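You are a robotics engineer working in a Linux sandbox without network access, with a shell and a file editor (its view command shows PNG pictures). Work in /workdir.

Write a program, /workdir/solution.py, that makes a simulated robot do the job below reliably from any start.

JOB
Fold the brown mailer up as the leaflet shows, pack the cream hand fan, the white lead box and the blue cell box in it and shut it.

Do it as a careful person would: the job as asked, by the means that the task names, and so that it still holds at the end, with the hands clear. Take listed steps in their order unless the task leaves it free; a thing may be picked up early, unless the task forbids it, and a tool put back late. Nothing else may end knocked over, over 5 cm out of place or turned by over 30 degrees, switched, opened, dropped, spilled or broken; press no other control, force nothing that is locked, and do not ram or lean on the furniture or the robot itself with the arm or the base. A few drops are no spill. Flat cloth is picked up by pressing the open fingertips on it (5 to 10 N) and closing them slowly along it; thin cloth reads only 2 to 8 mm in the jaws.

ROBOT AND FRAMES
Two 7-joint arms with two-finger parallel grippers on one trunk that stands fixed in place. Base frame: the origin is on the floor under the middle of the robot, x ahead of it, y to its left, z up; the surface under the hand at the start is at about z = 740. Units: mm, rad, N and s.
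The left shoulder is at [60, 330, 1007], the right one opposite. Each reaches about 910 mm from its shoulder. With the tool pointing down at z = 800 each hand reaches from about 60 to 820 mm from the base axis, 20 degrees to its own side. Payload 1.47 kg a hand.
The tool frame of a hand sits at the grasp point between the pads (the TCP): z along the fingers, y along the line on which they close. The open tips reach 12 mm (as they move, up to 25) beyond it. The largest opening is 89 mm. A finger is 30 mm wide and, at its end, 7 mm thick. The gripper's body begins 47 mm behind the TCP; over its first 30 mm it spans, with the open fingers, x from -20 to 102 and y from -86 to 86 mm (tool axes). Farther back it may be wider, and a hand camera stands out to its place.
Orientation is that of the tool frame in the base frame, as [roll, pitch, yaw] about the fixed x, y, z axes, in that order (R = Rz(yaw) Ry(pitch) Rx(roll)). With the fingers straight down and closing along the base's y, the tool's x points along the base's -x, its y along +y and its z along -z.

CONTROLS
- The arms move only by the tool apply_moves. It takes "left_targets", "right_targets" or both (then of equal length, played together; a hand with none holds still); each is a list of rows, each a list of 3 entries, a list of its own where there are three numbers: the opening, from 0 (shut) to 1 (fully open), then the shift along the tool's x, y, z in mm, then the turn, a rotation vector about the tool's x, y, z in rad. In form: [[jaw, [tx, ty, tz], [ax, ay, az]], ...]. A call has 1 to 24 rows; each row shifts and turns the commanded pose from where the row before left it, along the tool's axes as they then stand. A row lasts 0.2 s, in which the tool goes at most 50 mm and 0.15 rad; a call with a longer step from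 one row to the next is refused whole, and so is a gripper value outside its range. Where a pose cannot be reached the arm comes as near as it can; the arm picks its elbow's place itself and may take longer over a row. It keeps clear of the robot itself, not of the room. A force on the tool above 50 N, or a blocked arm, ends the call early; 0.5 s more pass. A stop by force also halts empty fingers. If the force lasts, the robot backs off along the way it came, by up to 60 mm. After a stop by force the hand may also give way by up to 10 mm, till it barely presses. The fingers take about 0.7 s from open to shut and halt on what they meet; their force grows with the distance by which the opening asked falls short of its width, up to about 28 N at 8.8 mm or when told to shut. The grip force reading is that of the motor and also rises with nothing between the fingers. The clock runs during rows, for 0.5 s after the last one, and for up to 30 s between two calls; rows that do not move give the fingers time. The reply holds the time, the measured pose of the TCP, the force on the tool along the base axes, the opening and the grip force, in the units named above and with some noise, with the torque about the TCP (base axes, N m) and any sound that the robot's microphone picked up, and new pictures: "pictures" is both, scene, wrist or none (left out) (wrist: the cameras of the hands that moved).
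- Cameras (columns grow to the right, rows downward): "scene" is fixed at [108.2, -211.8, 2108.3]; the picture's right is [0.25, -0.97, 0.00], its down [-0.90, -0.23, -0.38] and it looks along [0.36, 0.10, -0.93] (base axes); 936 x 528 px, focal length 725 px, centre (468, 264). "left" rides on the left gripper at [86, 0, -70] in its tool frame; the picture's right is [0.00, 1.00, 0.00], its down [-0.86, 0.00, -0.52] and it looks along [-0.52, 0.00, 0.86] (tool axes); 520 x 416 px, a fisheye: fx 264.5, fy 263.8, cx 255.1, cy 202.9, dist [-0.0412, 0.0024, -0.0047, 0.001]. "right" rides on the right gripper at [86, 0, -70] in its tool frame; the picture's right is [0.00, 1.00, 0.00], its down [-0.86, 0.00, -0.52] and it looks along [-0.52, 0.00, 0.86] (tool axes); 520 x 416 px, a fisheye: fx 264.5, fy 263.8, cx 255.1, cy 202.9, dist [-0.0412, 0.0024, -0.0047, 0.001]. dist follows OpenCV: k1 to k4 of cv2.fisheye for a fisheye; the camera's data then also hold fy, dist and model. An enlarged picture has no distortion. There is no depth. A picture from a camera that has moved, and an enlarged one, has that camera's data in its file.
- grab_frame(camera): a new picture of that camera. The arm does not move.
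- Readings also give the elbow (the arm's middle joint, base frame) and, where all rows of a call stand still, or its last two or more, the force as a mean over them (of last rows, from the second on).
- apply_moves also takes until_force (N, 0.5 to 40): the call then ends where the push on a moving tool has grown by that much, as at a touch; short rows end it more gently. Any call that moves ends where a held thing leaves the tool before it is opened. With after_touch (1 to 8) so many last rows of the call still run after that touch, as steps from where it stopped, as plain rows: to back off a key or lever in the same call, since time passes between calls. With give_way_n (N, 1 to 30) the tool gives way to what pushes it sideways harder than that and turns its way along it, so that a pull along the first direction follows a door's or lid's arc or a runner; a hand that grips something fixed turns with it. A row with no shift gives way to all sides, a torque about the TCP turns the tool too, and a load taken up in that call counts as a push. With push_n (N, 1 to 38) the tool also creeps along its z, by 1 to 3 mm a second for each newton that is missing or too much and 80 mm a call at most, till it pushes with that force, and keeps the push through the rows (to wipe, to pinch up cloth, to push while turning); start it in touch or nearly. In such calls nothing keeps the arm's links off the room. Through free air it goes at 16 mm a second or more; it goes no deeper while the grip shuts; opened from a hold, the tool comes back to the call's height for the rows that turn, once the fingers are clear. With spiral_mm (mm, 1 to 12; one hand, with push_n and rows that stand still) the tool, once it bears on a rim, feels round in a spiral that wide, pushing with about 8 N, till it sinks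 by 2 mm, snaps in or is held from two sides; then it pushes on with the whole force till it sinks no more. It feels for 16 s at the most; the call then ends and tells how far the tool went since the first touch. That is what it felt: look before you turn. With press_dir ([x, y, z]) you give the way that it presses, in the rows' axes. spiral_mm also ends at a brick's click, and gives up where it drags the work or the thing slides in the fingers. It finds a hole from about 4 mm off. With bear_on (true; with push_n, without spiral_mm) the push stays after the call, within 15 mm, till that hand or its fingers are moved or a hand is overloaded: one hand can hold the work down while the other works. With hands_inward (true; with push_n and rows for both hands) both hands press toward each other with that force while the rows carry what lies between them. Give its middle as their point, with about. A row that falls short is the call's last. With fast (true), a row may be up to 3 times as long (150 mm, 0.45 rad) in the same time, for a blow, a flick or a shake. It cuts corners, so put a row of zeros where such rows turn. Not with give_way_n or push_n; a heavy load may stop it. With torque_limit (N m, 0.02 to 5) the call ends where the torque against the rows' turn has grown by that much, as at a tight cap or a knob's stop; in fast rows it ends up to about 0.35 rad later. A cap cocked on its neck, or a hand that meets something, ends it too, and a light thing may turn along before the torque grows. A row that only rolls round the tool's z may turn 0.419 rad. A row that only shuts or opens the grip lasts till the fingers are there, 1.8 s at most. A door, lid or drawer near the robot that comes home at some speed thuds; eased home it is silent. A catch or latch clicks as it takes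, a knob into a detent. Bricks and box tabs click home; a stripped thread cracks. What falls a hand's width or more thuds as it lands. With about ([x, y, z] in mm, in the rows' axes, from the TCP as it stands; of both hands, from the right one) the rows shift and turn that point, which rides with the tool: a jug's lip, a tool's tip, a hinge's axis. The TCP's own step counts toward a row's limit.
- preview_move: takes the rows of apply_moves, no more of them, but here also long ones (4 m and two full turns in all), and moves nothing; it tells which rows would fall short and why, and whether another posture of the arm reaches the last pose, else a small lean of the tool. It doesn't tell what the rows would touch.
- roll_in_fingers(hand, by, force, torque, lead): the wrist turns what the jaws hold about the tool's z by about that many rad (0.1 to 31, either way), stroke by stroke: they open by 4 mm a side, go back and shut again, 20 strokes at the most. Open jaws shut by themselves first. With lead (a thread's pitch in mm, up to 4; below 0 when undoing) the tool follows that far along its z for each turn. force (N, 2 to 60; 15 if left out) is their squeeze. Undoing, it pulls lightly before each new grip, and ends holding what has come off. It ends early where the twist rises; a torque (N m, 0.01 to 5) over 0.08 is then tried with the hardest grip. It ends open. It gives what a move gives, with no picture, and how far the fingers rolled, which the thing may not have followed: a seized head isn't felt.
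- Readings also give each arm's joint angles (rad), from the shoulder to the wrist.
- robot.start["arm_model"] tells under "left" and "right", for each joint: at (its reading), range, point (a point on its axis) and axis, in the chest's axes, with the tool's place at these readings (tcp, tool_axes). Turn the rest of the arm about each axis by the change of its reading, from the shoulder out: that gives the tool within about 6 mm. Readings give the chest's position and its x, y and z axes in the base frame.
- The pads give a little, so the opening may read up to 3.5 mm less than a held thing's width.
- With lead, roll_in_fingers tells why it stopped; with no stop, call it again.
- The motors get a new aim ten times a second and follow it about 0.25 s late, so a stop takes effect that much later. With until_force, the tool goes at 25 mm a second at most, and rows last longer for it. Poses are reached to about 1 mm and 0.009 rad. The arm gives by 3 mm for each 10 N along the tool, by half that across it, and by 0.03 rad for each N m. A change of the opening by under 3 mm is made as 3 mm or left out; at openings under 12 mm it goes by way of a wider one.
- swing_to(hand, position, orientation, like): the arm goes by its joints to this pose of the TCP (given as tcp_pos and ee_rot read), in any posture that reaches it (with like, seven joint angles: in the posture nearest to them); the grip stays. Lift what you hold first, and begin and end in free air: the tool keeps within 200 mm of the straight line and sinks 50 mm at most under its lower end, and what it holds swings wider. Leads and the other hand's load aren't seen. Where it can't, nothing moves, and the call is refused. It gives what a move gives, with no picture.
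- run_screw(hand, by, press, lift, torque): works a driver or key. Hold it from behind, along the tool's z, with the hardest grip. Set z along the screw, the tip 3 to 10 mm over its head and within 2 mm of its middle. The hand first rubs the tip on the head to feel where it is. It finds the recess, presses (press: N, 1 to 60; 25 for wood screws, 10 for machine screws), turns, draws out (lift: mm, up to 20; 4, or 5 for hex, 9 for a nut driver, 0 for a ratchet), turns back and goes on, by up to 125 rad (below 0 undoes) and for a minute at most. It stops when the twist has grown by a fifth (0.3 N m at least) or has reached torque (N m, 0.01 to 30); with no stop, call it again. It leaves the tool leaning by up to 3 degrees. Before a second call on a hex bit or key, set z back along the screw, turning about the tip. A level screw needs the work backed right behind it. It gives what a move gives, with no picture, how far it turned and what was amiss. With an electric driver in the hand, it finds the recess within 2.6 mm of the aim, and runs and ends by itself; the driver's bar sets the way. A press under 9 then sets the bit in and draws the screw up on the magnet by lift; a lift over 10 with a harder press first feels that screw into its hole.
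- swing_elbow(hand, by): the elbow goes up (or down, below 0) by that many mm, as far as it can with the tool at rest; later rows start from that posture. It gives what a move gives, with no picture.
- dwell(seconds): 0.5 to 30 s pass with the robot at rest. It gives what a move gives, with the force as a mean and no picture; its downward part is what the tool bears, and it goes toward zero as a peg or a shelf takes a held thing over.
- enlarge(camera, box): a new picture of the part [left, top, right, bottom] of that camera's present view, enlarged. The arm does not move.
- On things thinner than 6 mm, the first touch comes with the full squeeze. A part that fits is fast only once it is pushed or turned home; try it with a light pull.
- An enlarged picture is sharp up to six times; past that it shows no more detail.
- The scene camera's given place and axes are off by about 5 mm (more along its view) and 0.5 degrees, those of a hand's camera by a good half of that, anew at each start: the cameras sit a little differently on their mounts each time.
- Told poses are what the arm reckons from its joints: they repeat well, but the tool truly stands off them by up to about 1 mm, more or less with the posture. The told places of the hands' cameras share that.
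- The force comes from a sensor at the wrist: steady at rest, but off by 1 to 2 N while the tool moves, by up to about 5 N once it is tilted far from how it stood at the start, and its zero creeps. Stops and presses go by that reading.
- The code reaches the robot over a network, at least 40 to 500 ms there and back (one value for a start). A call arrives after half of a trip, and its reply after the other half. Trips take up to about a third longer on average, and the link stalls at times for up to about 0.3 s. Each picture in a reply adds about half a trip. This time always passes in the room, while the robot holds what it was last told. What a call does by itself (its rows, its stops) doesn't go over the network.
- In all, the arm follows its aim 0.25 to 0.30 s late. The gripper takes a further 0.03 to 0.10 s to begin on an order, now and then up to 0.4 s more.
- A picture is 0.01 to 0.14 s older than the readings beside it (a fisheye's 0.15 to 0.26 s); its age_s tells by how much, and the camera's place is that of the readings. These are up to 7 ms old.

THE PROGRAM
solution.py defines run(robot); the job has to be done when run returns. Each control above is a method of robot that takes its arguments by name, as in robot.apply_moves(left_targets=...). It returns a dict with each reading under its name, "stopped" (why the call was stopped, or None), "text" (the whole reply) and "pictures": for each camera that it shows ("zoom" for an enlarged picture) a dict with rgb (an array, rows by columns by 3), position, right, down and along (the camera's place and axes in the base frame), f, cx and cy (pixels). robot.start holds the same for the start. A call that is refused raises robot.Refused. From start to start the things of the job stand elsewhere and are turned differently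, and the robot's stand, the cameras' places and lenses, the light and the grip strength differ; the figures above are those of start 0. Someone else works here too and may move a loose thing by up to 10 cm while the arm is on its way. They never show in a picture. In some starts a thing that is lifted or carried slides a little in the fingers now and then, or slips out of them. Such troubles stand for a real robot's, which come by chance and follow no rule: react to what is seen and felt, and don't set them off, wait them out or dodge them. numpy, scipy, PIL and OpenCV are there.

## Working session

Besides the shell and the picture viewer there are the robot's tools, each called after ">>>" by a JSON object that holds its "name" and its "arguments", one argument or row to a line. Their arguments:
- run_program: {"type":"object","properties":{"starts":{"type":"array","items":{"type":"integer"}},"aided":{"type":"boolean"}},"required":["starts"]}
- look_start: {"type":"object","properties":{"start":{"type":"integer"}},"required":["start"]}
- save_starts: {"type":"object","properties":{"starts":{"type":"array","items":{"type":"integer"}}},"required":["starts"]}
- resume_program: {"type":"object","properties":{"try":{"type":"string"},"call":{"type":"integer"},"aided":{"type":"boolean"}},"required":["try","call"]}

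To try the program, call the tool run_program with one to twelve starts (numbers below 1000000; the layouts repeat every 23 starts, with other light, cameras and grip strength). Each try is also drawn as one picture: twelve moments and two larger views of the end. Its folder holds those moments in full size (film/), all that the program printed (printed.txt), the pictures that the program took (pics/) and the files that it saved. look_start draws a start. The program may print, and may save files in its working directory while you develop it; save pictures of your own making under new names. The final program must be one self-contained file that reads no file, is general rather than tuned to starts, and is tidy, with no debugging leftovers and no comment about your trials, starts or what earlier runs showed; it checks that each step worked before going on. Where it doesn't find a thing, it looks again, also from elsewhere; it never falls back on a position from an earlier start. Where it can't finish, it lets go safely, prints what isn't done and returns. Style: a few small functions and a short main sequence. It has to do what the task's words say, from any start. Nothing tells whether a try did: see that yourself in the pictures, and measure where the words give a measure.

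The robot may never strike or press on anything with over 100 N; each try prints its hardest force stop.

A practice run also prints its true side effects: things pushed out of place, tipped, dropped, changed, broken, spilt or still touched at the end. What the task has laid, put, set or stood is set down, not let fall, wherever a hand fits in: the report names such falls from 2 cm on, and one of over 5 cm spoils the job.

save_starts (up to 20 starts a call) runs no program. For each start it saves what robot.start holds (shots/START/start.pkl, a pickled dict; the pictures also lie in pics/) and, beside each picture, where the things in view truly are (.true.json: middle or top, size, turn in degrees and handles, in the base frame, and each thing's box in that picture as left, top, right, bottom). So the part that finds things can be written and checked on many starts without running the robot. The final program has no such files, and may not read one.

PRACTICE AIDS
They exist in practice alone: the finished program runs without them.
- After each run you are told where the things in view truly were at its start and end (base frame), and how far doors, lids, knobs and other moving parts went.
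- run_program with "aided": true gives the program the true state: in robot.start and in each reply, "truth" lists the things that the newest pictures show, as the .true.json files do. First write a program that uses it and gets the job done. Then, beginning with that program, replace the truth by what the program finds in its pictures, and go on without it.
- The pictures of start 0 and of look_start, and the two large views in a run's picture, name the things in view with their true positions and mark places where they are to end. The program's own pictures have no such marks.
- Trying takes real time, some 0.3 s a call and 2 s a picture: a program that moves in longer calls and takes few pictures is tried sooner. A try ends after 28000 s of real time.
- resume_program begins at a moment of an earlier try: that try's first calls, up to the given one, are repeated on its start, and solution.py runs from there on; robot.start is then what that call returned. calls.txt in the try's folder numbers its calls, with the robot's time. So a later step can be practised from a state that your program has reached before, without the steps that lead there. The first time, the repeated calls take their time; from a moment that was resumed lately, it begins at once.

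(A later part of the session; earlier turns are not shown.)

```bash
cd /workdir/dev; cat p/d_see.py p/e_find.py
```

```text
GROUND = ['table', 'floor']


def balanced(rgb):
    """A picture with its tint and brightness set so that the table's green is the same in any light."""
    r, g, b = np.float32(rgb).transpose(2, 0, 1)
    green = (r < 0.75 * g - 3) & (b < 1.1 * g) & (g > 30)
    cast, level = (np.median(b[green] / g[green]) / 0.87, np.median(g[green])) if green.mean() > 0.02 else (1, 100)
    return np.float32(np.dstack([r * cast ** 0.6, g, b / cast]) * 100 / level)


def colours(rgb):
    """Masks of the colours of the scene."""
    r, g, b = cv2.GaussianBlur(rgb, (0, 0), 0.8).transpose(2, 0, 1)
    blue = (b > 1.15 * g + 4) & (b + r > 1.95 * g)
    ground = (r < 0.84 * g - 3) & (b + r < 1.9 * g)
    card = (r > 1.07 * g) & (g > 1.22 * b + 2) & (r < 1.6 * g) & (g < 1.8 * b)
    return {'table': ground & (b < 1.08 * g), 'floor': ground & (b > 1.12 * g), 'card': card, 'blue': blue,
            'pale': (r > 0.88 * g) & (r < 1.25 * g) & (r > 110) & ~card & ~blue}


def camera_pose(picture, error):
    """The told place of a camera, put right by its mounting error (mm and degrees along its own axes)."""
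    told = pose(picture['position'], np.column_stack([picture[k] for k in ('right', 'down', 'along')]))
    return told @ pose(error[:3], cv2.Rodrigues(np.radians(error[3:]))[0])


def sample(picture, rays):
    """The colours that a picture shows along rays in its camera's axes; black where it shows nothing of use."""
    rgb, (x, y, z) = balanced(picture['rgb']), np.moveaxis(rays, -1, 0)
    scale = 1 / np.maximum(z, 1e-6)
    if picture.get('model') == 'fisheye':
        out = np.hypot(x, y) + 1e-9
        angle = np.arctan2(out, z)
        scale = np.minimum(angle, 1.4) * np.polyval([*picture['dist'][::-1], 1], np.minimum(angle, 1.4) ** 2) / out
        rgb[int(picture['cy'] + 0.5 * picture['fy']):] = 0  # the gripper's body
    columns, rows = picture['cx'] + picture['f'] * scale * x, picture['cy'] + picture.get('fy', picture['f']) * scale * y
    return cv2.remap(rgb, *np.clip([columns, rows], -9, 9999).astype(np.float32), cv2.INTER_LINEAR)


def plan_view(picture, error, frame, reach, step):
    """Colour masks of a square in the plane of a frame; rows go along its y and columns along its x."""
    x, y = np.meshgrid(*[np.arange(-reach, reach + 1, step)] * 2)
    T = np.linalg.inv(camera_pose(picture, error)) @ frame
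    return colours(sample(picture, np.dstack([x, y]) @ T[:3, :2].T + T[:3, 3]))


class Outline:
    """Where a picture shows a colour, and where the background, round the given solids; free of distortion."""
    SIZE = 560

    def __init__(self, picture, error, solids, colour, background):
        corners = np.vstack(solids) @ np.linalg.inv(camera_pose(picture, error)).T
        ahead = (corners.min(0) + corners.max(0))[:3] / 2
        radius = np.linalg.norm(corners[:, :3] - ahead, axis=1).max() + 40
        self.picture, self.f = picture, self.SIZE / 2 * np.linalg.norm(ahead) / radius
        self.turn = pose(R=Rot.align_vectors([unit(ahead)], [Z])[0].as_matrix())
        x, y = (np.indices([self.SIZE] * 2)[::-1] - self.SIZE / 2) / self.f
        masks = colours(sample(picture, np.dstack([x, y, np.ones_like(x)]) @ self.turn[:3, :3].T))
        self.rgb = np.uint8(np.clip(sample(picture, np.dstack([x, y, np.ones_like(x)]) @ self.turn[:3, :3].T), 0, 255))  # DEV
        fore, back = (cv2.GaussianBlur(np.any([masks[c] for c in names], 0).astype(np.float32), (0, 0), 1 + self.f / picture['f'])
                      for names in (colour, background))
        self.known = np.uint8(fore + back > 0.6) * 255
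        self.shown = self.shrunk(np.uint8(fore > back) * 255)

    def shrunk(self, mask):
        return cv2.resize(mask & self.known, None, fx=0.25, fy=0.25, interpolation=cv2.INTER_AREA).astype(np.float32) / 255

    def drawn(self, solids, error):
        T, mask = np.linalg.inv(camera_pose(self.picture, error) @ self.turn), np.zeros_like(self.known)
        for corners in solids:
            p = corners @ T.T
            pixels = 16 * (self.f * p[:, :2] / np.maximum(p[:, 2:3], 10) + self.SIZE / 2)
            cv2.fillConvexPoly(mask, cv2.convexHull(pixels.astype(np.int32)), 255, shift=4)
        return mask


def fit(pictures, colour, background, model, unknowns):
    """Tune the unknowns (each a first guess, its spread and a small step) from coarse to fine, until the solids that
    model makes of them match the pictures. Gives the values, the share of the area that misses and the share in view."""
    def masks(x):
        solids, errors = model(x)
        return [o.drawn(solids, errors[camera]) for o, (camera, _) in zip(outlines, pictures)]

    def misses(x, blur):
        return np.concatenate([cv2.GaussianBlur(o.shrunk(m) - o.shown, (0, 0), blur).ravel() for o, m in zip(outlines, masks(x))])

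    guess, spread, step = np.array(unknowns, float).T
    x, stiff, (solids, errors) = guess.copy(), np.diag(0.05 / spread ** 2), model(guess)
    outlines = [Outline(picture, errors[camera], solids, colour, background) for camera, picture in pictures]
    for blur in (7, 3, 1.2):
        for _ in range(10):
            J = np.array([(misses(x + d, blur) - misses(x - d, blur)) / (2 * d.sum()) for d in np.diag(step)])
            change = np.linalg.solve(J @ J.T + stiff, stiff @ (guess - x) - J @ misses(x, blur))
            size = np.abs(change / step).max() / blur
            x += change / max(1, size / 3)
            if size < 0.08:
                break
    whole = masks(x)
    seen = [o.shrunk(m) for o, m in zip(outlines, whole)]
    fit.last = outlines, seen  # DEV
    wrong = sum((np.abs(m - o.shown) * cv2.dilate(m, np.ones((13, 13)))).sum() for o, m in zip(outlines, seen))
    return x, (wrong + 1) / (np.sum(seen) + 1), np.sum(seen) / (np.count_nonzero(whole) / 16 + 1)


def lying(T, turn_step):
    """The unknowns of a thing that lies on the table near T."""
    return list(zip(place_of(T), (50, 50, 30), (1.5, 1.5, turn_step)))


def lookout(s):
    return tips((s * 240, -40, 300), (s * 18, -28))


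def outer_lookout(s):
    return tips((s * 190, 20, 300), (s * 8, 0), s * U)


def inner_lookout(s):
    return tips((s * 270, 40, 190), (s * 25, 0), 0.3 * V - s * U)


def view_from(rig, where, pictures='wrist'):
    """Raise both hands, take them to these lookouts, or as near as they come, and give the pictures."""
    low = {s: pose((s * 30, -20, 260 - rig.here(s)[2, 3])) @ rig.here(s) for s in HAND if rig.here(s)[2, 3] < 200}
    if low:
        rig.attempt(low)
    rig.attempt({s: where(s) for s in HAND})
    for s in HAND:
        rig.raise_elbow(s)
    rig.attempt({s: rig.here(s) for s in HAND}, {s: OPEN for s in HAND}, pictures=pictures)
    return rig.pictures()


def votes(rig, pictures, frame, reach, step, plus, minus):
    """A plan of the table in which the pictures vote for the colours plus and against the colours minus."""
    plans = [plan_view(picture, rig.error[camera], frame, reach, step) for camera, picture in pictures]
    return np.sign(sum(np.float32(np.any([m[c] for c in plus], 0)) - np.any([m[c] for c in minus], 0) for m in plans))


def footprint(solids, reach, step):
    mask = np.zeros([2 * reach // step + 1] * 2, np.uint8)
    for corners in solids:
        cv2.fillConvexPoly(mask, cv2.convexHull(np.int32((corners[:, :2] + reach) / step + 0.5)), 1)
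    return mask


def search_blank(rig, pictures):
    """Slide and turn the flat blank's shape over a plan of the table."""
    plan, best = votes(rig, pictures, on_table(500, 0, 0), 900, 6, ['card'], GROUND), []
    for yaw in range(-180, 180, 4):
        shape = np.float32(footprint(mailer_solids(turned(Z, yaw)), 420, 6))
        _, score, _, (x, y) = cv2.minMaxLoc(cv2.filter2D(plan, -1, 1.3 * shape - 0.3 * cv2.dilate(shape, np.ones((15, 15))), borderType=0))
        best.append((score / shape.sum(), 500 + 6 * x - 900, 6 * y - 900, yaw))
    score, *place = max(best)
    return on_table(*place) if score > 0.4 else None


def calibrate(rig, pictures):
    """Fit the flat blank's place and the hand cameras' mounting errors to pictures taken from several sides."""
    def model(x):
        return mailer_solids(on_table(*x[:3])), {'left': x[3:9], 'right': x[9:]}
    x, miss, _ = fit(pictures, ['card'], GROUND, model, lying(rig.box, 0.5) + ([(0, 3, 2)] * 3 + [(0, 0.3, 0.3)] * 3) * 2)
    rig.note('calibrate', miss, x[3:])  # DEV
    rig.box = on_table(*x[:3])
    rig.error.update(model(x)[1])
    return miss < 0.03


def find_edge(rig, pictures):
    """The table's front edge, as a frame with x along it and y onto the table."""
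    frame, best = rig.box @ pose(-100 * V), []
    plan = votes(rig, pictures, frame, 450, 2, ['table'], ['floor'])
    points, sign = 2.0 * np.argwhere(plan)[:, ::-1] - 450, plan[plan != 0]
    for yaw in np.arange(-50, 50, 0.25):
        profile = np.bincount(np.int32(points @ [-sin(yaw), cos(yaw)] + 700.5), sign, 1400)
        rise = np.convolve(profile, np.r_[np.linspace(0, 1, 12), 0, np.linspace(-1, 0, 12)], 'same')
        best.append((rise.max(), yaw, rise.argmax() - 700))
    score, yaw, offset = max(best)
    rig.note('edge score', score)  # DEV
    return frame @ turned(Z, yaw) @ pose(offset * V) if score > 200 else None


def measure(rig, pictures, expected):
    """Fit the mailer's place and the named creases, from their expected and their former angles. Tells whether it fits."""
    def model(x):
        return mailer_solids(on_table(*x[:3]), **{**rig.fold, **dict(zip(expected, x[3:]))}), rig.error
    place = rig.box
    for angles in [expected.values(), [rig.fold.get(name, 0) for name in expected]] * 2:
        x, miss, seen = fit(pictures, ['card'], GROUND, model, lying(place, 0.5) + [(deg, 20, 2) for deg in angles])
        rig.compare(x, expected, miss, seen)  # DEV
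        place = on_table(*x[:3])
        if miss < 0.04 and seen > 0.3:
            rig.box = place
            rig.fold.update(zip(expected, x[3:]))
            return True
    return False


def look(rig, **expected):
    """Measure the mailer from the lookouts: the named creases, and those that can still swing."""
    loose = ['lid'] if rig.fold.get('left_outer', 0) > 80 else ['lid', 'front', 'back']
    expected = {**{name: rig.fold.get(name, 0) for name in loose}, **expected}
    if not any(measure(rig, view_from(rig, where), expected) for where in (lookout, outer_lookout)):
        raise Stuck('the mailer does not look as it should')


def sight(rig, name, picture, guess):
    """Fit an item to one picture. Gives its place, the share of it that misses and the share in view."""
    own = ITEMS[name].colours
    x, miss, seen = fit([picture], own, [c for c in (*GROUND, 'card', 'blue') if c not in own],
                        lambda x: (item_solids(name, on_table(*x)), rig.error), lying(guess, 1.5))
    rig.note('sight', name, picture[0], x, miss, seen)  # DEV
    return on_table(*x), miss, seen


def blobs(rig, name, camera, picture):
    """First guesses at an item: patches of its colour and size that the table or the card surrounds."""
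    item, plan = ITEMS[name], plan_view(picture, rig.error[camera], on_table(500, 0, 0, 12), 750, 3)
    area, mask = footprint(item.solids, 120, 3).sum(), np.uint8(np.any([plan[c] for c in item.colours], 0))
    mask = cv2.morphologyEx(cv2.morphologyEx(mask, cv2.MORPH_CLOSE, np.ones((3, 3))), cv2.MORPH_OPEN, np.ones((4, 4)))
    for blob in cv2.findContours(mask, cv2.RETR_EXTERNAL, cv2.CHAIN_APPROX_NONE)[0]:
        (x, y), (w, h), yaw = cv2.minAreaRect(blob)
        if 0.5 < cv2.contourArea(blob) / area < 2.5 and max(w, h) < 3.3 * np.sqrt(area):
            inside, near = (cv2.drawContours(np.zeros_like(mask), [blob], 0, 1, width) > 0 for width in (-1, 12))
            blue = plan['blue'][inside].mean() > 0.15
            if blue == ('blue' in item.colours) and (plan['table'] | plan['card'])[near & ~inside].mean() > 0.4:
                for flip in (0, 180)[:len(item.solids)]:
                    yield on_table(500 + 3 * x - 750, 3 * y - 750, yaw + 90 * (h > w) + flip)


def search_item(rig, name, pictures, within):
    """Take the best fit of the item on the working part of the table, near enough to its last place. Tells whether there is one."""
    last, fits = rig.items.get(name, rig.box), []
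    for camera, picture in pictures:
        for guess in blobs(rig, name, camera, picture):
            taken = any(apart(guess, place) < 45 for other, place in rig.items.items() if other != name)
            if apart(guess, last) < within and 0 < step_between(rig.edge, guess)[0][1] < 540 and not taken:
                place, miss, seen = sight(rig, name, (camera, picture), guess)
                if miss < 0.25 and seen > 0.6:
                    fits.append((miss + (1 - seen) / 2 + apart(guess, last) / 2000 + 0.1 * (camera == 'scene'), place))
    if fits:
        rig.items[name] = min(fits, key=lambda found: found[0])[1]
    return bool(fits)


def find_item(rig, name, pictures=()):
    """Search the pictures at hand, and then new ones from the lookouts and from over both sides of the table."""
    def aside(v):
        return lambda s: tips((s * 380, v, 280), (0, -15))
    if not search_item(rig, name, pictures, 650):
        if not any(search_item(rig, name, view_from(rig, where, 'both'), 650) for where in (lookout, aside(-80), aside(120), outer_lookout)):
            raise Stuck(f'the {name} is not to be seen')


def shows(rig, name, place):
    """Whether the picture just taken has the item's own colour over enough of this place."""
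    (camera, picture), solids, own = rig.pictures()[0], item_solids(name, place), ITEMS[name].colours[:1]
    view = Outline(picture, rig.error[camera], solids, own, [c for c in (*GROUND, 'card', 'blue', 'pale') if c not in own])
    wanted = view.shrunk(view.drawn(solids, rig.error[camera]))
    rig.note('shows', (wanted * view.shown).sum() / (wanted.sum() + 1), wanted.sum())  # DEV
    return (wanted * view.shown).sum() > 0.45 * wanted.sum()


def survey(rig):
    """Find the blank, the table's edge and the items. Gives the pictures that were taken."""
    blank = search_blank(rig, rig.pictures())
    for s in sorted(HAND, key=lambda s: s * rig.aim[s][1, 3]):
        rig.swing(s, tips((s * 260, 0, 300), cam=s * U))
    for _ in range(3):
        if blank is not None:
            rig.box = blank
            pictures = [p for where in (outer_lookout, inner_lookout, lookout) for p in view_from(rig, where, 'both')][::-1]
            close = [p for p in pictures if p[0] != 'scene']
            rig.edge = find_edge(rig, close) if calibrate(rig, close) else None
            if rig.edge is not None:
                for name in ITEMS:
                    find_item(rig, name, pictures)
                return pictures
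        blank = search_blank(rig, view_from(rig, lookout, 'both'))
    raise Stuck("the flat mailer or the table's edge is not to be seen")
```

```bash
cd /workdir/dev; cat p/k_items.py p/n_lid.py p/x_main.py p/y_dev.py; cat mock.py; cat lg cut
```

```text
def pick(rig, name):
    """Grip the item, looking again on the way in case it has been moved. Gives the hand's pose in the item's frame."""
    s, _, solids, along, width, height, _ = ITEMS[name]
    hold = tips((along, 0, height), cam=U, gap=width)

    def grasp():
        if len(solids) == 1 and (np.linalg.inv(rig.box) @ rig.items[name])[:3, 0] @ (V + 0.6 * U) < 0:
            rig.items[name] = rig.items[name] @ turned(Z, 180)
        return np.linalg.inv(rig.box) @ rig.items[name] @ hold

    for _ in range(5):
        wide = width + (12 if inside(rig, name) else 26)
        rig.move({s: pose(110 * Z) @ grasp()}, {s: wide}, rest=1, pictures='wrist')
        if not search_item(rig, name, rig.pictures(), 160):
            find_item(rig, name)
            continue
        rig.move({s: [pose(110 * Z) @ grasp(), pose(55 * Z) @ grasp()]}, speed=30)
        if rig.attempt({s: grasp()}, speed=10, until_force=5, pictures='wrist'):
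            place, miss, seen = sight(rig, name, rig.pictures()[0], rig.items[name])
            shift, turn = step_between(rig.items[name], place)
            if inside(rig, name) or miss < 0.35 and seen > 0.3 and np.linalg.norm(shift) < 7 and abs(turn[2]) < 0.15:
                if 15 < rig.grip(s, 0) < width + 5:
                    return hold
                rig.grip(s, wide)
        rig.shift(s, 110 * Z)
    raise Stuck(f'the {name} cannot be gripped')


def inside(rig, name):
    return np.all(np.abs(step_between(rig.box, rig.items[name])[0][:2]) < [HALF_U, HALF_V])


def carry(rig, name, way, T):
    """Take the held item along a way and lower it until it bears; let go if that is near the hand pose T. Tells whether it was."""
    s, width = ITEMS[name].hand, rig.opening(ITEMS[name].hand)
    if not (rig.attempt({s: way}, speed=35, rest=1) and rig.holds(s)):
        return False
    if rig.attempt({s: pose(14 * Z) @ T}, speed=10, until_force=4):
        rig.attempt({s: pose(-3 * Z) @ T}, speed=3, until_force=3)
    rig.note('set down', rig.here(s)[2, 3] - T[2, 3])  # DEV
    if not rig.holds(s) or rig.here(s)[2, 3] > T[2, 3] + 12:
        return False
    rig.grip(s, width + 7)
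    return True


def park(rig, name, place):
    s = ITEMS[name].hand
    for _ in range(3):
        pick(rig, name)
        there = pose(step_between(rig.box, place)[0] - step_between(rig.box, rig.items[name])[0]) @ rig.here(s)
        if carry(rig, name, [pose(30 * Z) @ rig.here(s), pose(30 * Z) @ there], there):
            rig.items[name] = pose(place[:3, 3], rig.items[name][:3, :3])
            return rig.shift(s, 110 * Z)
        rig.let_go()
    raise Stuck(f'the {name} cannot be set aside')


def clear_space(rig, pictures, route):
    """Move each item that lies where the blank or the hands will pass to the nearest free part of the table."""
    spot, reach, step = route[-1], 700, 4
    local = np.linalg.inv(spot)
    passed = [c for A, B in zip(route, route[1:]) for k in range(7) for c in mailer_solids(local @ between(A, B, k / 6))]
    passed = footprint(passed + [bar(-265, 265, 800, 0, 0)], reach, step)
    free = (cv2.medianBlur(votes(rig, pictures, spot, reach, step, ['table'], ['floor', 'card', 'pale', 'blue']), 5) > 0) & ~passed.astype(bool)
    shifts = sorted(((u, v) for u in range(-300, 301, 10) for v in range(-300, 301, 10)), key=lambda d: np.hypot(*d))

    def room(area, name, place):
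        solids = item_solids(name, local @ place)
        points = np.vstack(solids + [c.mean(0) for c in solids])[:, :2]
        return step * area[tuple(np.clip(np.int32((points + reach) / step + 0.5), 0, len(area) - 1).T[::-1])].min()

    def distances(mask):
        return cv2.distanceTransform(np.uint8(mask), cv2.DIST_L2, 3)

    for name, item in ITEMS.items():
        if room(distances(passed == 0), name, rig.items[name]) < 18:
            area = distances(free)
            places = (spot @ pose((*d, 0)) @ local @ rig.items[name] for d in shifts)
            place = next((T for T in places if room(area, name, T) > 32 and 260 < from_shoulder(item.hand, T) < 620), None)
            if place is None:
                raise Stuck(f'there is no room to set the {name} aside')
            park(rig, name, place)
            free &= footprint(item_solids(name, local @ place), reach, step) == 0


def pack(rig, name):
    """Lay the item in its place; one that does not go down there is put back and gripped anew."""
    s, (u, v, turn, lean) = ITEMS[name].hand, ITEMS[name].berth
    berth = pose((u, v, CARD)) @ turned(Z, turn)
    for _ in range(4):
        hold = pick(rig, name)
        start, there = rig.here(s), berth @ turned(U, lean) @ hold
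        way = [pose(88 * Z) @ start, pose((s * 300, -20, 88)) @ turned(Z, 90 - s * 45) @ hold, pose(85 * Z) @ there]
        laid = carry(rig, name, way, there)
        if rig.holds(s) and not carry(rig, name, way[::-1], start):
            raise Stuck(f'the {name} can be neither packed nor put back')
        rig.move({s: rig.here(s) @ pose(-85 * Z)}, speed=25, rest=1, pictures='wrist')
        done = laid and shows(rig, name, rig.box @ berth)
        pictures = rig.pictures()
        rig.move({s: [pose((s * 100, -30, 40)) @ rig.here(s), lookout(s)]})
        if done:
            rig.items[name] = rig.box @ berth
            return
        look(rig)
        find_item(rig, name, rig.pictures() + pictures)
    raise Stuck(f'the {name} does not stay in its place')


def fold_wings(rig):
    """Both hands pinch a wing from above; each in turn bends its own in while the other steadies the lid."""
    def grasp(s, deg, back_off=0):
        upright = tips((s * 143, HALF_V, 180), (s * 24, 0), -s * U)
        return panel('wing', s, back=90, wing=deg) @ np.linalg.inv(panel('back', back=90)) @ upright @ pose(-back_off * Z)
    rig.move({s: pose((s * 40, -90, 20)) @ grasp(s, 0, 55) for s in HAND}, {s: 70 for s in HAND})
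    rig.move({s: [grasp(s, 0, 55), grasp(s, 0)] for s in HAND}, speed=25)
    rig.move({s: grasp(s, 0) for s in HAND}, {s: 0 for s in HAND})
    for s in HAND:
        rig.move({s: [grasp(s, deg) for deg in (*range(20, 121, 20), 100, 80, 60)]}, speed=15)
    rig.attempt({s: grasp(s, 60) for s in HAND}, {s: 24 for s in HAND})
    rig.move({s: [grasp(s, 60, 55), pose((s * 70, -20, 0)) @ grasp(s, 60, 55)] for s in HAND})


def over_wing(s, u):
    return tips((s * u, HALF_V, 160), (s * 65, 0), s * U, 64)


def flatten_wings(rig):
    """From both sides at once, slide the open jaws over the lid's edges and squeeze the wings flat against it."""
    rig.move({s: [pose((s * 30, 0, 50)) @ over_wing(s, 175), over_wing(s, 165)] for s in HAND}, {s: 64 for s in HAND}, rest=1)
    rig.move({s: over_wing(s, 78) for s in HAND}, speed=10)
    rig.move({s: over_wing(s, 78) for s in HAND}, {s: 0 for s in HAND}, rest=4)


def fold_tuck(rig, s=1):
    """Sweep the tuck flap forward while the other hand still holds the lid."""
    def sweep(deg):
        return against(panel('tuck', back=90, tuck=deg), (s * 20, 337), (s * 25, np.interp(deg, [0, 60], [10, 0])), s * U)
    def leave(h):
        rig.grip(h, 64)
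        rig.move({h: over_wing(h, 170)}, speed=20)
    flatten_wings(rig)
    leave(s)
    rig.move({s: [pose((s * 160, 30, 10)) @ sweep(0), pose(30 * V) @ sweep(0)]}, {s: 0}, rest=1)
    rig.move({s: [sweep(deg) for deg in (*range(0, 121, 15), 120, 100, 75, 50)] + [pose((s * 60, 0, 40)) @ sweep(50)]}, speed=12)
    leave(-s)


def shut_lid(rig, s=1):
    """The open jaws of hand s straddle the lid's front edge, bend the tuck flap under and lead it in behind
    the front wall; the other hand keeps the mailer from sliding back."""
    def astride(lid, flap, reach=47, lean=0):
        p = panel('tuck', back=90, lid=lid, tuck=flap) @ [0, 294 + reach, 0, 1]
        return tips(p[:3], (0, lean), s * U, 56, (0, s * 28, 0))
    def bent(lid, lean, flap=118):
        return astride(lid, flap, 56 * cos(lid + lean) / sin(flap), lean)
    def on_lid(lid):
        p = panel('lid', back=90, lid=lid) @ [0, 250, 0, 1]
        return tips(p[:3], (0, 0), s * U, 60, (0, -s * 30, 0))
    stop = against(panel('back', back=90), (0, HALF_V + 30), (-s * 55, 45))
    way_in = [pose((-s * 190, 40, 110)) @ stop, pose((-s * 40, 35, 10)) @ stop]
    rig.move({-s: way_in, s: pose(25 * Z) @ astride(0, 45)}, {-s: 0, s: 56}, rest=1)
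    rig.move({-s: [pose(15 * V) @ stop, stop]}, speed=15)
    rig.move({s: [astride(0, 45), astride(2, 60), astride(9, 74), astride(20, 90), bent(35, 0), bent(45, -4), bent(55, -9), bent(60, -11)]}, speed=12)
    rig.move({s: [bent(66, -14), bent(74, -18)]}, speed=5)
    rig.attempt({s: on_lid(75)}, {s: 60}, speed=8)
    rig.move({s: [on_lid(81), on_lid(88)]}, speed=8)
    top = tips((0, -55, 68.5), cam=s * U)
    rig.shift(s, 30 * Z)
    rig.move({s: pose(20 * Z) @ top}, {s: 0})
    rig.attempt({s: top}, speed=4, until_force=8)
    rig.move({s: pose(70 * Z) @ top, -s: way_in[::-1]})


def fold(rig, what, action, **ranges):
    """Do a folding step until each named crease (lowest, expected and highest angle) stands within its range."""
    for _ in range(3):
        rig.note('==', what)  # DEV
        try:
            action(rig)
        except Stuck as trouble:
            print(f'Trouble in trying to {what}:', trouble)
            rig.let_go()
        look(rig, **{name: usual for name, (_, usual, _) in ranges.items()})
        if all(low <= rig.fold[name] <= high for name, (low, _, high) in ranges.items()):
            return
    raise Stuck(f'could not {what}')


def job(rig):
    pictures = survey(rig)
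    clear_space(rig, pictures, [rig.box, overhanging(rig), working_spot(rig), working_spot(rig, 270)])
    look(rig)
    fold(rig, 'raise the front wall', fold_front_wall, front=(58, 75, 100))
    sides = iter((1, -1, 1))
    fold(rig, 'raise the back wall', lambda rig: fold_back_wall(rig, next(sides)), back=(80, 97, 110), left_back_ear=(-80, -38, 30), right_back_ear=(-80, -38, 30))
    centre(rig)
    for s, side in HAND.items():
        fold(rig, f'turn the {side} ears in', lambda rig: fold_ears(rig, s), **{f'{side}_{end}_ear': (50, 83, 130) for end in ('front', 'back')})
    for s, side in HAND.items():
        rig.fold.update({side + '_top': 87, side + '_inner': 93, side + '_front_ear': 90, side + '_back_ear': 90})
        fold(rig, f'lock the {side} side', lambda rig: fold_side(rig, s), **{side + '_outer': (84, 90, 96)})
    rig.fold.update(front=89, back=90, left_outer=90, right_outer=90, lid=0)
    for name in ITEMS:
        rig.note('==', name)  # DEV
        pack(rig, name)
    look(rig, left_wing=0, right_wing=0, lid=0)
    fold(rig, 'bend the wings in', fold_wings, left_wing=(45, 58, 110), right_wing=(45, 58, 110))
    fold(rig, 'bend the tuck flap in', fold_tuck, left_wing=(87, 100, 125), right_wing=(87, 93, 125), tuck=(45, 60, 100), lid=(-15, 0, 15))
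    rig.fold['tuck'] = 90
    fold(rig, 'shut the lid', shut_lid, lid=(82, 90, 100))


def run(robot):
    rig = Rig(robot)
    try:
        job(rig)
    except Stuck as trouble:
        print('Not done:', trouble)
        rig.let_go()

np.set_printoptions(precision=1, suppress=True, linewidth=200)
import pickle, zlib, os, sys, time
REPLAY = None
SNAP = ('raise_lid',)
class Tape:
    """records replies; plays the first ones back when a try is resumed"""
    def __init__(s, robot):
        s.refused = []; s.robot = robot; s.Refused = robot.Refused; s.log = [('start', s.pack(robot.start))]; s.old = []; s.start = robot.start
        if REPLAY and not globals().get('MOCK'):
            s.old = pickle.load(open(f'/workdir/runs/{REPLAY[0]}/tape.pkl', 'rb'))[:REPLAY[1] + 1]
            s.log = s.old[:1]; s.start = s.unpack(s.old[0][1])
    def pack(s, r): return None if globals().get('MOCK') else zlib.compress(pickle.dumps(dict(r)), 1)
    def unpack(s, b): return pickle.loads(zlib.decompress(b))
    def live(s): return len(s.log) >= len(s.old)
    def __getattr__(s, name):
        def f(**a):
            if not s.live():
                n, b = s.old[len(s.log)]; assert n == name, (len(s.log), n, name)
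                s.log.append((n, b)); return s.unpack(b)
            try: r = getattr(s.robot, name)(**a)
            except s.Refused as e: s.refused.append((len(s.log), name, str(e))); raise
            s.log.append((name, s.pack(r))); return r
        return f
    def save(s):
        if not globals().get('MOCK'): pickle.dump(s.log, open('tape.pkl', 'wb'))
def short(k): return ''.join(w[0] for w in k.replace('_', ' ').split())
class DevRig(Rig):
    def __init__(self, robot):
        super().__init__(Tape(robot)); self.truth = {}; self.take(self.reading); self.lines = []; self.sc = self.reading['pictures']['scene']; DevRig.me = self
    def take(self, r):
        self.last = {x['name']: x for x in r.get('truth', []) or []}
        for k, x in self.last.items():
            if k in ITEMS and k in self.truth and np.linalg.norm(np.subtract(x['centre'], self.truth[k]['centre'])) > 3:
                self.note('   moved', k, (np.linalg.inv(self.box) @ [*x['centre'], 1])[:3], 'yaw', x['yaw'] - place_of(self.box)[2], 'tilt', x['tilt'])
        self.truth.update(self.last)
    def note(self, *a):
        self.lines.append(' '.join(f'{x:.3g}' if isinstance(x, (float, np.floating)) else str(x) for x in a))
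    def call(self, name, **a):
        try: super().call(name, **a)
        except Stuck as e: self.note('!! refused', str(e)[:150]); raise
        r = self.reading; f = sys._getframe(1)
        while f.f_code.co_name in ('attempt', 'move', 'shift', 'grip', 'bear', 'press', 'lift', 'swing'): f = f.f_back
        hands = [s for s in (-1, 1) if HAND[s] + '_targets' in a or name != 'apply_moves']
        odd = [(r['stopped'] or '').replace('as much as was asked', 'asked.')[:90]] + [l for l in r['text'].split('\n') if 'out of reach' in l] + [str(r.get('heard') or '')]
        self.note(len(self.robot.log) - 1, f"t{r['time']:.0f} {f.f_code.co_name}:{f.f_lineno}", *(f"{HAND[s][0]}{np.int32((np.linalg.inv(self.box) @ self.measured(s) @ [0, 0, tip_reach(self.opening(s)), 1])[:3].round())} F{np.int32(self.force(s).round())} g{self.opening(s):.0f}" for s in hands), *('!! ' + x for x in odd if x))
        if r.get('truth'): self.take(r)
        if f.f_code.co_name in SNAP and self.robot.live(): self.snap()
    def state(self):
        m = self.last.get('brown mailer'); d = ''
        if m: d = f"d={np.array(place_of(np.linalg.inv(self.box) @ on_table(*m['centre'][:2], m['yaw'])))} t{m['tilt']}"
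        return d + ' ' + ' '.join(f"{short(k[13:])}={x['now']:.0f}" for k, x in sorted(self.last.items()) if 'now' in x and abs(x['now']) > 2.5)
    def snap(self, half=260):
        c = self.sc; d = self.box[:3, 3] + self.box[:3, 1] * 40 + [0, 0, 60] - c['position']; z = d @ c['along']
        u = c['cx'] + c['f'] * (d @ c['right']) / z; v = c['cy'] + c['f'] * (d @ c['down']) / z; r = half * c['f'] / z
        self.take(self.robot.robot.enlarge(camera='scene', box=[int(b) for b in (max(0, u - r * 1.3), max(0, v - r), min(936, u + r * 1.3), min(528, v + r))]))
        self.note('   snap', self.state())
    def compare(self, x, names, miss, seen):
        old, self.box = self.box, on_table(*x[:3])
        self.note('LOOK', np.array(x[:3]), 'moved', np.array(place_of(np.linalg.inv(old) @ self.box)), f'miss {miss:.3f} seen {seen:.2f}', *(f'{short(k)}={v:.0f}' for k, v in zip(names, x[3:])), '| true', self.state())
        self.box = old
Rig, plain_run = DevRig, run
def run(robot):
    t = time.time()
    try: plain_run(robot)
    finally:
        me = DevRig.me; me.robot.save()
        if not globals().get('MOCK'): open('log.txt', 'w').write('\n'.join(me.lines) + '\n')
        print([l for l in me.lines if l.startswith('==')][-1:], f'{time.time() - t:.0f}s real')
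import sys, pickle, json, glob, numpy as np, importlib.util, io, contextlib
from scipy.spatial.transform import Rotation as Rot
sys.path.insert(0, '/workdir/dev')
from lib0 import fk, ik, LO, HI, pose
EDGES = dict(zip(range(23), [350,200,300,300,300,350,400,300,350,300,200,300,300,400,350,350,300,300,450,350,300,300,300]))
class Mock:
    class Refused(Exception): pass
    def __init__(s, n):
        s.start = pickle.load(open(f'/workdir/shots/{n}/start.pkl', 'rb')); s.tr = {}
        for f in glob.glob(f'/workdir/shots/{n}/pics/*.true.json'):
            for v in json.load(open(f)).values():
                if isinstance(v, list): s.tr.update({x['name']: x for x in v})
        s.q = {h: np.array(s.start[h + '_joint angles']) for h in ('left', 'right')}
        s.T = {h: pose(s.start[h + '_tcp_pos'], Rot.from_euler('xyz', s.start[h + '_ee_rot']).as_matrix()) for h in s.q}
        s.gap = {h: 88.8 for h in s.q}; s.t = 0; s.n = 0; s.bad = {}; s.log = []
    def names(s):
        f = sys._getframe(); names = []
        while f:
            if f.f_code.co_filename.endswith('solution.py'): names.append((f.f_code.co_name, f.f_lineno, f.f_locals))
            f = f.f_back
        return [n for n in names if n[0] not in ('f', 'call', 'move', 'attempt', 'shift', 'grip', 'press', 'bear', 'lift', 'swing')]
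    def reply(s):
        s.n += 1; N = s.names(); width = next((s.m.ITEMS[n[2]['name']].width for n in N if n[0] in ('pick', 'park', 'pack', 'carry')), 3)
        r = dict(time=s.t, stopped=None, text='', pictures=s.start['pictures'], heard='click, click')
        for h in s.q:
            r[h + '_tcp_pos'] = s.T[h][:3, 3].tolist(); r[h + '_ee_rot'] = Rot.from_matrix(s.T[h][:3, :3]).as_euler('xyz').tolist()
            r[h + '_finger_gap'] = s.gap[h] or width; r[h + '_contact_force'] = [0, 0, 0.]; r[h + '_joint angles'] = s.q[h].tolist()
        return r
    def solve(s, h, key):
        q, e = ik(h, s.T[h], s.q[h], np.array([0, 0.2, -0.2, 0, 0, 0, 0]), 25)
        if q[3] < 0.45: q2 = q.copy(); q2[1] -= 0.3; q2[3] = 1.0; q, e = ik(h, s.T[h], q2, np.array([0, 0.2, -0.2, 0, 0, 0, 0]), 25)
        s.q[h] = q; m = np.minimum(q - LO, HI - q)
        why = 'reach' if e > 0.01 else f'J{m.argmin()+1}' if m.min() < 0.08 else 'straight' if q[3] < 0.6 else None
        if why: s.bad.setdefault(f'{key} {h[0]} {why}', 0); s.bad[f'{key} {h[0]} {why}'] += 1
    def apply_moves(s, left_targets=None, right_targets=None, **kw):
        rows = {h: r for h, r in (('left', left_targets), ('right', right_targets)) if r}; key = '%s:%d' % s.names()[0][:2]
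        for i in range(len(next(iter(rows.values())))):
            for h, r in rows.items():
                j, d, w = r[i]; assert np.linalg.norm(d) <= 50.01 and np.linalg.norm(w) <= 0.1501 and 0 <= j <= 1
                s.T[h] = s.T[h] @ pose(d, Rot.from_rotvec(w).as_matrix()); s.gap[h] = j * 88.8; s.solve(h, key)
            s.t += 0.2; s.log.append((key, dict(s.T), dict(s.gap), dict(s.q)))
        s.t += 0.7
        return s.reply()
    def swing_to(s, hand, position, orientation, like=None):
        s.T[hand] = pose(position, Rot.from_euler('xyz', orientation).as_matrix()); s.q[hand] = ik(hand, s.T[hand], like)[0]; s.solve(hand, 'swing'); s.t += 4
        return s.reply()
    def __getattr__(s, k): return lambda **a: s.reply()
def load():
    sp = importlib.util.spec_from_file_location('solution', '/workdir/solution.py'); m = importlib.util.module_from_spec(sp); sp.loader.exec_module(m); m.MOCK = True; return m
def play(m, n):
    r = Mock(n); r.m = m; b = r.tr['brown mailer']; yaw = -45 if n == 18 else -90
    def place(k): x = r.tr[k]; return m.on_table(*x['centre'][:2], x['yaw'] + 90 * ('fan' in k))
    def measure(rig, pictures, e):
        if any(x[0] == 'drag_to_edge' for x in r.names()): rig.box = m.overhanging(rig)
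        rig.fold.update(e); return True
    def item(rig, k, p, w): rig.items.setdefault(k, place(k)); return True
    m.search_blank = lambda *a: place('brown mailer'); m.calibrate = lambda *a: True; m.measure = measure; m.search_item = item; m.shows = lambda *a: True; m.SNAP = ()
    m.find_edge = lambda *a: m.on_table(0, 0, yaw) @ m.pose(EDGES[n] * m.V); m.sight = lambda rig, k, p, g, *a, **b: (g, 0, 1)
    m.votes = lambda rig, p, frame, reach, step, *a: np.float32(np.add.outer(frame[:3, 1] @ rig.edge[:3, 1] * np.arange(-reach, reach + 1, step), frame[:3, 0] @ rig.edge[:3, 1] * np.arange(-reach, reach + 1, step)) + (frame - rig.edge)[:3, 3] @ rig.edge[:3, 1] > 0)
    out = io.StringIO()
    with contextlib.redirect_stdout(out): m.run(r)
    return r, out.getvalue()
if __name__ == '__main__':
    m = load()
    for n in map(int, sys.argv[1:]):
        r, out = play(m, n); print(n, EDGES[n], f'{r.t:.0f}s {r.n} calls', sum('park' in l for l in m.DevRig.me.lines) // 2, 'parked', r.bad, out[:out.index('[')])
#!/bin/bash
# lg RUN : the gist of each log of a run
for d in /workdir/runs/$1_*; do echo "### $(basename $d)"; grep -E "${2:-LOOK|==|!!|moved|calib|set down}" $d/log.txt | grep -v -E "was asked|by asked" | cut -c1-${3:-220}; done
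#!/bin/bash
# cut RUNDIR FROM TO [N]: a part of a log
sed -n "/$2/,/$3/p" /workdir/runs/$1/log.txt | grep -v -E "raise_elbow|view_from|drag_to_edge" | sed 's/; the commanded.*//; s/the force on the tool changed by asked./touch/' | cut -c1-${5:-190} | head -${4:-60}
```

```bash
cd /workdir/dev; ls /workdir/runs | tail -12; ./cut 056_start10 "raise the front" "raise the back" 30 2>/dev/null | head -40; ls -d /workdir/runs/056*
```

```text
055_start121
055_start122
055_start123
055_start124
055_start125
055_start126
056_start10
056_start13
056_start4
056_start6
056_start7
056_start9
== raise the front wall
drag [ 93.8 -52.3   0. ]
LOOK [341.  -74.  -80.9] moved [ 68.5 -47.3   1.2] miss 0.005 seen 0.98 l=-1 f=7 b=1 | true d=[-0.2 -1.  -0.1] t0 
drag [19.7 -3.4  0. ]
LOOK [341.  -88.2 -80.6] moved [14.  -2.3  0.3] miss 0.005 seen 0.99 l=-1 f=5 b=1 | true d=[-0.2  0.  -0.4] t0 
61 t121 fold_front_wall:694 l[ -97 -110   97] F[1 0 1] g89 r[25 42 40] F[1 0 0] g64
62 t122 fold_front_wall:695 r[25 42 14] F[0 0 0] g64
63 t124 fold_front_wall:695 r[24 43  8] F[ 0 -4 19] g67
64 t125 fold_front_wall:695 r[25 42  8] F[ 0 -2 20] g67
65 t126 fold_front_wall:696 l[ -98 -109   28] F[ 1 -1  1] g89
66 t128 fold_front_wall:697 l[ -98 -104   10] F[1 0 1] g89 !! left hand out of reach, approached as far as the arm can: row 5 (row 5: the arm would meet the robot's body; short by 5.0 mm and
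67 t129 let_go:181 r[42 40 37] F[0 0 0] g64 !! stopped in row 3 (right hand): the held thing left the tool
68 t130 let_go:181 l[ -99 -126   77] F[1 0 0] g89
LOOK [340.4 -88.2 -80.5] moved [-0.1 -0.6  0. ] miss 0.006 seen 0.99 l=-2 f=4 b=1 | true d=[-0.1  0.6 -0.5] t0 
== raise the front wall
74 t143 fold_front_wall:694 l[ -98 -110   97] F[ 1 -1  1] g89 r[24 42 39] F[0 0 0] g64
75 t144 fold_front_wall:695 r[25 42 12] F[0 0 0] g64
76 t146 fold_front_wall:695 r[25 43  9] F[ 1 -3 20] g67
77 t147 fold_front_wall:695 r[25 42  9] F[ 0 -2 19] g67
78 t148 fold_front_wall:696 l[ -99 -110   28] F[ 1 -1  1] g89
79 t150 fold_front_wall:697 l[ -98 -105   13] F[1 0 1] g89 !! left hand out of reach, approached as far as the arm can: row 4 (row 4: the arm would meet the robot's body; short by 4.0 mm and
80 t151 let_go:181 r[40 39 33] F[0 0 0] g64 !! stopped in row 3 (right hand): the held thing left the tool
81 t152 let_go:181 l[ -99 -127   79] F[1 0 1] g89
LOOK [340.7 -88.3 -80.6] moved [ 0.1  0.2 -0. ] miss 0.006 seen 0.99 l=-1 f=4 b=1 | true d=[-0.2  0.4 -0.4] t0 
== raise the front wall
87 t164 fold_front_wall:694 l[ -98 -110   98] F[1 0 1] g89 r[25 42 39] F[0 0 0] g64
88 t166 fold_front_wall:695 r[25 42 13] F[0 0 0] g64
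89 t167 fold_front_wall:695 r[25 43  8] F[ 1 -3 20] g67
90 t168 fold_front_wall:695 r[25 42  9] F[ 0 -2 20] g67
91 t170 fold_front_wall:696 l[ -98 -110   28] F[1 0 1] g89
/workdir/runs/056_start10
/workdir/runs/056_start13
/workdir/runs/056_start4
/workdir/runs/056_start6
/workdir/runs/056_start7
/workdir/runs/056_start9
```

```bash
cd /workdir/dev; ./cut 056_start9 "lock the right" "== cream" 60 200; ./cut 056_start7 "lock the right" "== cream" 60 200 | grep -E "click|LOOK|:8[0-9][0-9]" | tail -24
```

```text
== lock the right side
149 t348 fold_side:814 r[306  -9 137] F[0 0 0] g0
150 t352 pinch_front_wall:710 l[-40 -90 107] F[-1 -1  1] g70
151 t354 pinch_front_wall:711 l[-40 -77  47] F[-1 -1  1] g70
152 t356 pinch_front_wall:712 l[-38 -77  42] F[-1 -1  3] g3
153 t357 fold_side:817 l[-50 -77  82] F[-2 -2  1] g3
154 t359 fold_side:818 r[217  -9  67] F[3 0 0] g0
155 t361 fold_side:819 l[-37 -76  42] F[-2  0  3] g3 r[205 -10  69] F[ 1  0 -1] g0
156 t362 fold_side:820 l[-37 -76  42] F[-3 -3 16] g3
157 t366 fold_side:821 r[133 -10 112] F[1 1 0] g0
158 t371 fold_side:823 r[ 74 -10  10] F[-1  0  2] g0
159 t376 fold_side:824 r[124 -14  19] F[-18  -3  -2] g0
160 t377 fold_side:825 r[ 96 -10  17] F[0 0 0] g0
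161 t379 fold_side:826 r[114 -10  82] F[0 0 0] g0
162 t381 fold_side:827 r[115 -10  59] F[0 0 0] g0
163 t383 fold_side:828 r[175 -10 142] F[1 0 0] g0
164 t384 fold_side:829 l[-38 -77  25] F[-1 -1  1] g50
165 t386 fold_side:830 l[-39 -77 115] F[-1 -1  1] g50
LOOK [458.2  -5.7 -86.7] moved [19.9  0.4 -0.9] miss 0.022 seen 0.99 l=-5 f=88 b=89 ro=88 | true d=[ 1.4  2.7 -0.3] t0 lfe=81 rbe=90 rfe=90 riw=101 rlw=8 row=90 rwt=78
== lock the left side
171 t398 fold_side:814 l[-305   -9  136] F[-2 -1  3] g0
172 t402 pinch_front_wall:710 r[ 42 -91 107] F[0 1 0] g70
173 t404 pinch_front_wall:711 r[ 42 -77  47] F[0 1 0] g70
174 t405 pinch_front_wall:712 r[ 39 -77  42] F[0 1 0] g3
175 t406 fold_side:817 r[ 53 -77  62] F[0 1 0] g3
176 t408 fold_side:818 l[-215  -10   66] F[-3 -1  3] g0
177 t410 fold_side:819 l[-205  -10   69] F[-3 -1  2] g0 r[ 39 -76  43] F[1 0 2] g3
178 t412 fold_side:820 r[ 38 -75  41] F[ 1 -2 13] g3
179 t416 fold_side:821 l[-133  -10  111] F[-2 -1  1] g0
180 t420 fold_side:823 l[-74 -10  10] F[0 0 1] g0
181 t425 fold_side:824 l[-125  -13   20] F[18 -3 -2] g0 !! click, click
182 t426 fold_side:825 l[-98  -9  18] F[0 0 0] g0
183 t428 fold_side:826 l[-114  -10   82] F[-1 -1  1] g0
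184 t431 fold_side:827 l[-113  -10   59] F[-1 -1  0] g0
185 t432 fold_side:828 l[-174  -10  141] F[-1 -1  0] g0
186 t433 fold_side:829 r[ 40 -77  23] F[0 1 0] g50
187 t435 fold_side:830 r[ 40 -77 112] F[0 0 0] g50
LOOK [458.7  17.2 -86.2] moved [-22.8   1.7   0.5] miss 0.023 seen 0.99 l=-8 f=89 b=94 lo=95 | true d=[ 2.1 -0.8  0.2] t0 lbe=90 lfe=90 liw=101 low=90 lwt=78 rfe=90 rlw=8 rwt=80
== cream hand fan
207 t412 fold_side:823 r[ 74 -11  10] F[-2  0  1] g0
208 t417 fold_side:824 r[114 -14  20] F[-26  -5  -1] g0
209 t418 fold_side:825 r[ 93 -11  17] F[0 0 0] g0
210 t420 fold_side:826 r[113  -9  82] F[0 0 0] g0
211 t422 fold_side:827 r[113  -9  71] F[ 1 -1  3] g0 !! stopped in row 8 (right hand): touch
212 t423 fold_side:828 r[175 -10 141] F[0 0 0] g0
213 t424 fold_side:829 l[-41 -77  36] F[-1  0 -1] g50
214 t426 fold_side:830 l[-40 -77 125] F[-1  0  0] g50
LOOK [457.    4.7 -88.8] moved [ 4.2  3.  -0.6] miss 0.016 seen 0.98 l=-6 f=91 b=93 ro=90 | true d=[ 0.7 -0.   0.8] t0 lbe=82 lfe=80 rbe=90 rfe=90 riw=93 rlw=7 row=90 rwt=86
220 t436 fold_side:814 l[-306   -8  136] F[-1  1 -2] g0
224 t443 fold_side:817 r[ 52 -76  62] F[0 0 2] g3
225 t445 fold_side:818 l[-216  -10   66] F[-1  0 -2] g0
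226 t446 fold_side:819 l[-205  -10   69] F[-2  0 -3] g0 r[ 38 -76  42] F[1 0 5] g3
227 t448 fold_side:820 r[ 38 -75  42] F[ 3 -3 15] g3
228 t452 fold_side:821 l[-133  -10  111] F[-2  0  0] g0
229 t456 fold_side:823 l[-74 -11  10] F[2 0 2] g0
230 t461 fold_side:824 l[-113  -14   19] F[26 -5 -2] g0
231 t462 fold_side:825 l[-90 -10  16] F[0 0 0] g0
232 t463 fold_side:826 l[-114  -10   82] F[0 0 0] g0
233 t465 fold_side:827 l[-113  -10   71] F[ 0 -1  2] g0 !! stopped in row 8 (left hand): touch
234 t467 fold_side:828 l[-174  -10  142] F[0 0 0] g0
235 t468 fold_side:829 r[ 40 -76  33] F[0 0 0] g50
236 t470 fold_side:830 r[ 39 -76 123] F[0 0 0] g50
LOOK [458.9   8.9 -89. ] moved [-4.2  2.  -0.2] miss 0.013 seen 0.98 l=-6 f=90 b=94 lo=90 | true d=[-0.1  0.1 -0. ] t0 lfe=90 liw=93 low=90 lwt=86 rfe=90 riw=94 rlw=7 row=90 rwt=86
```

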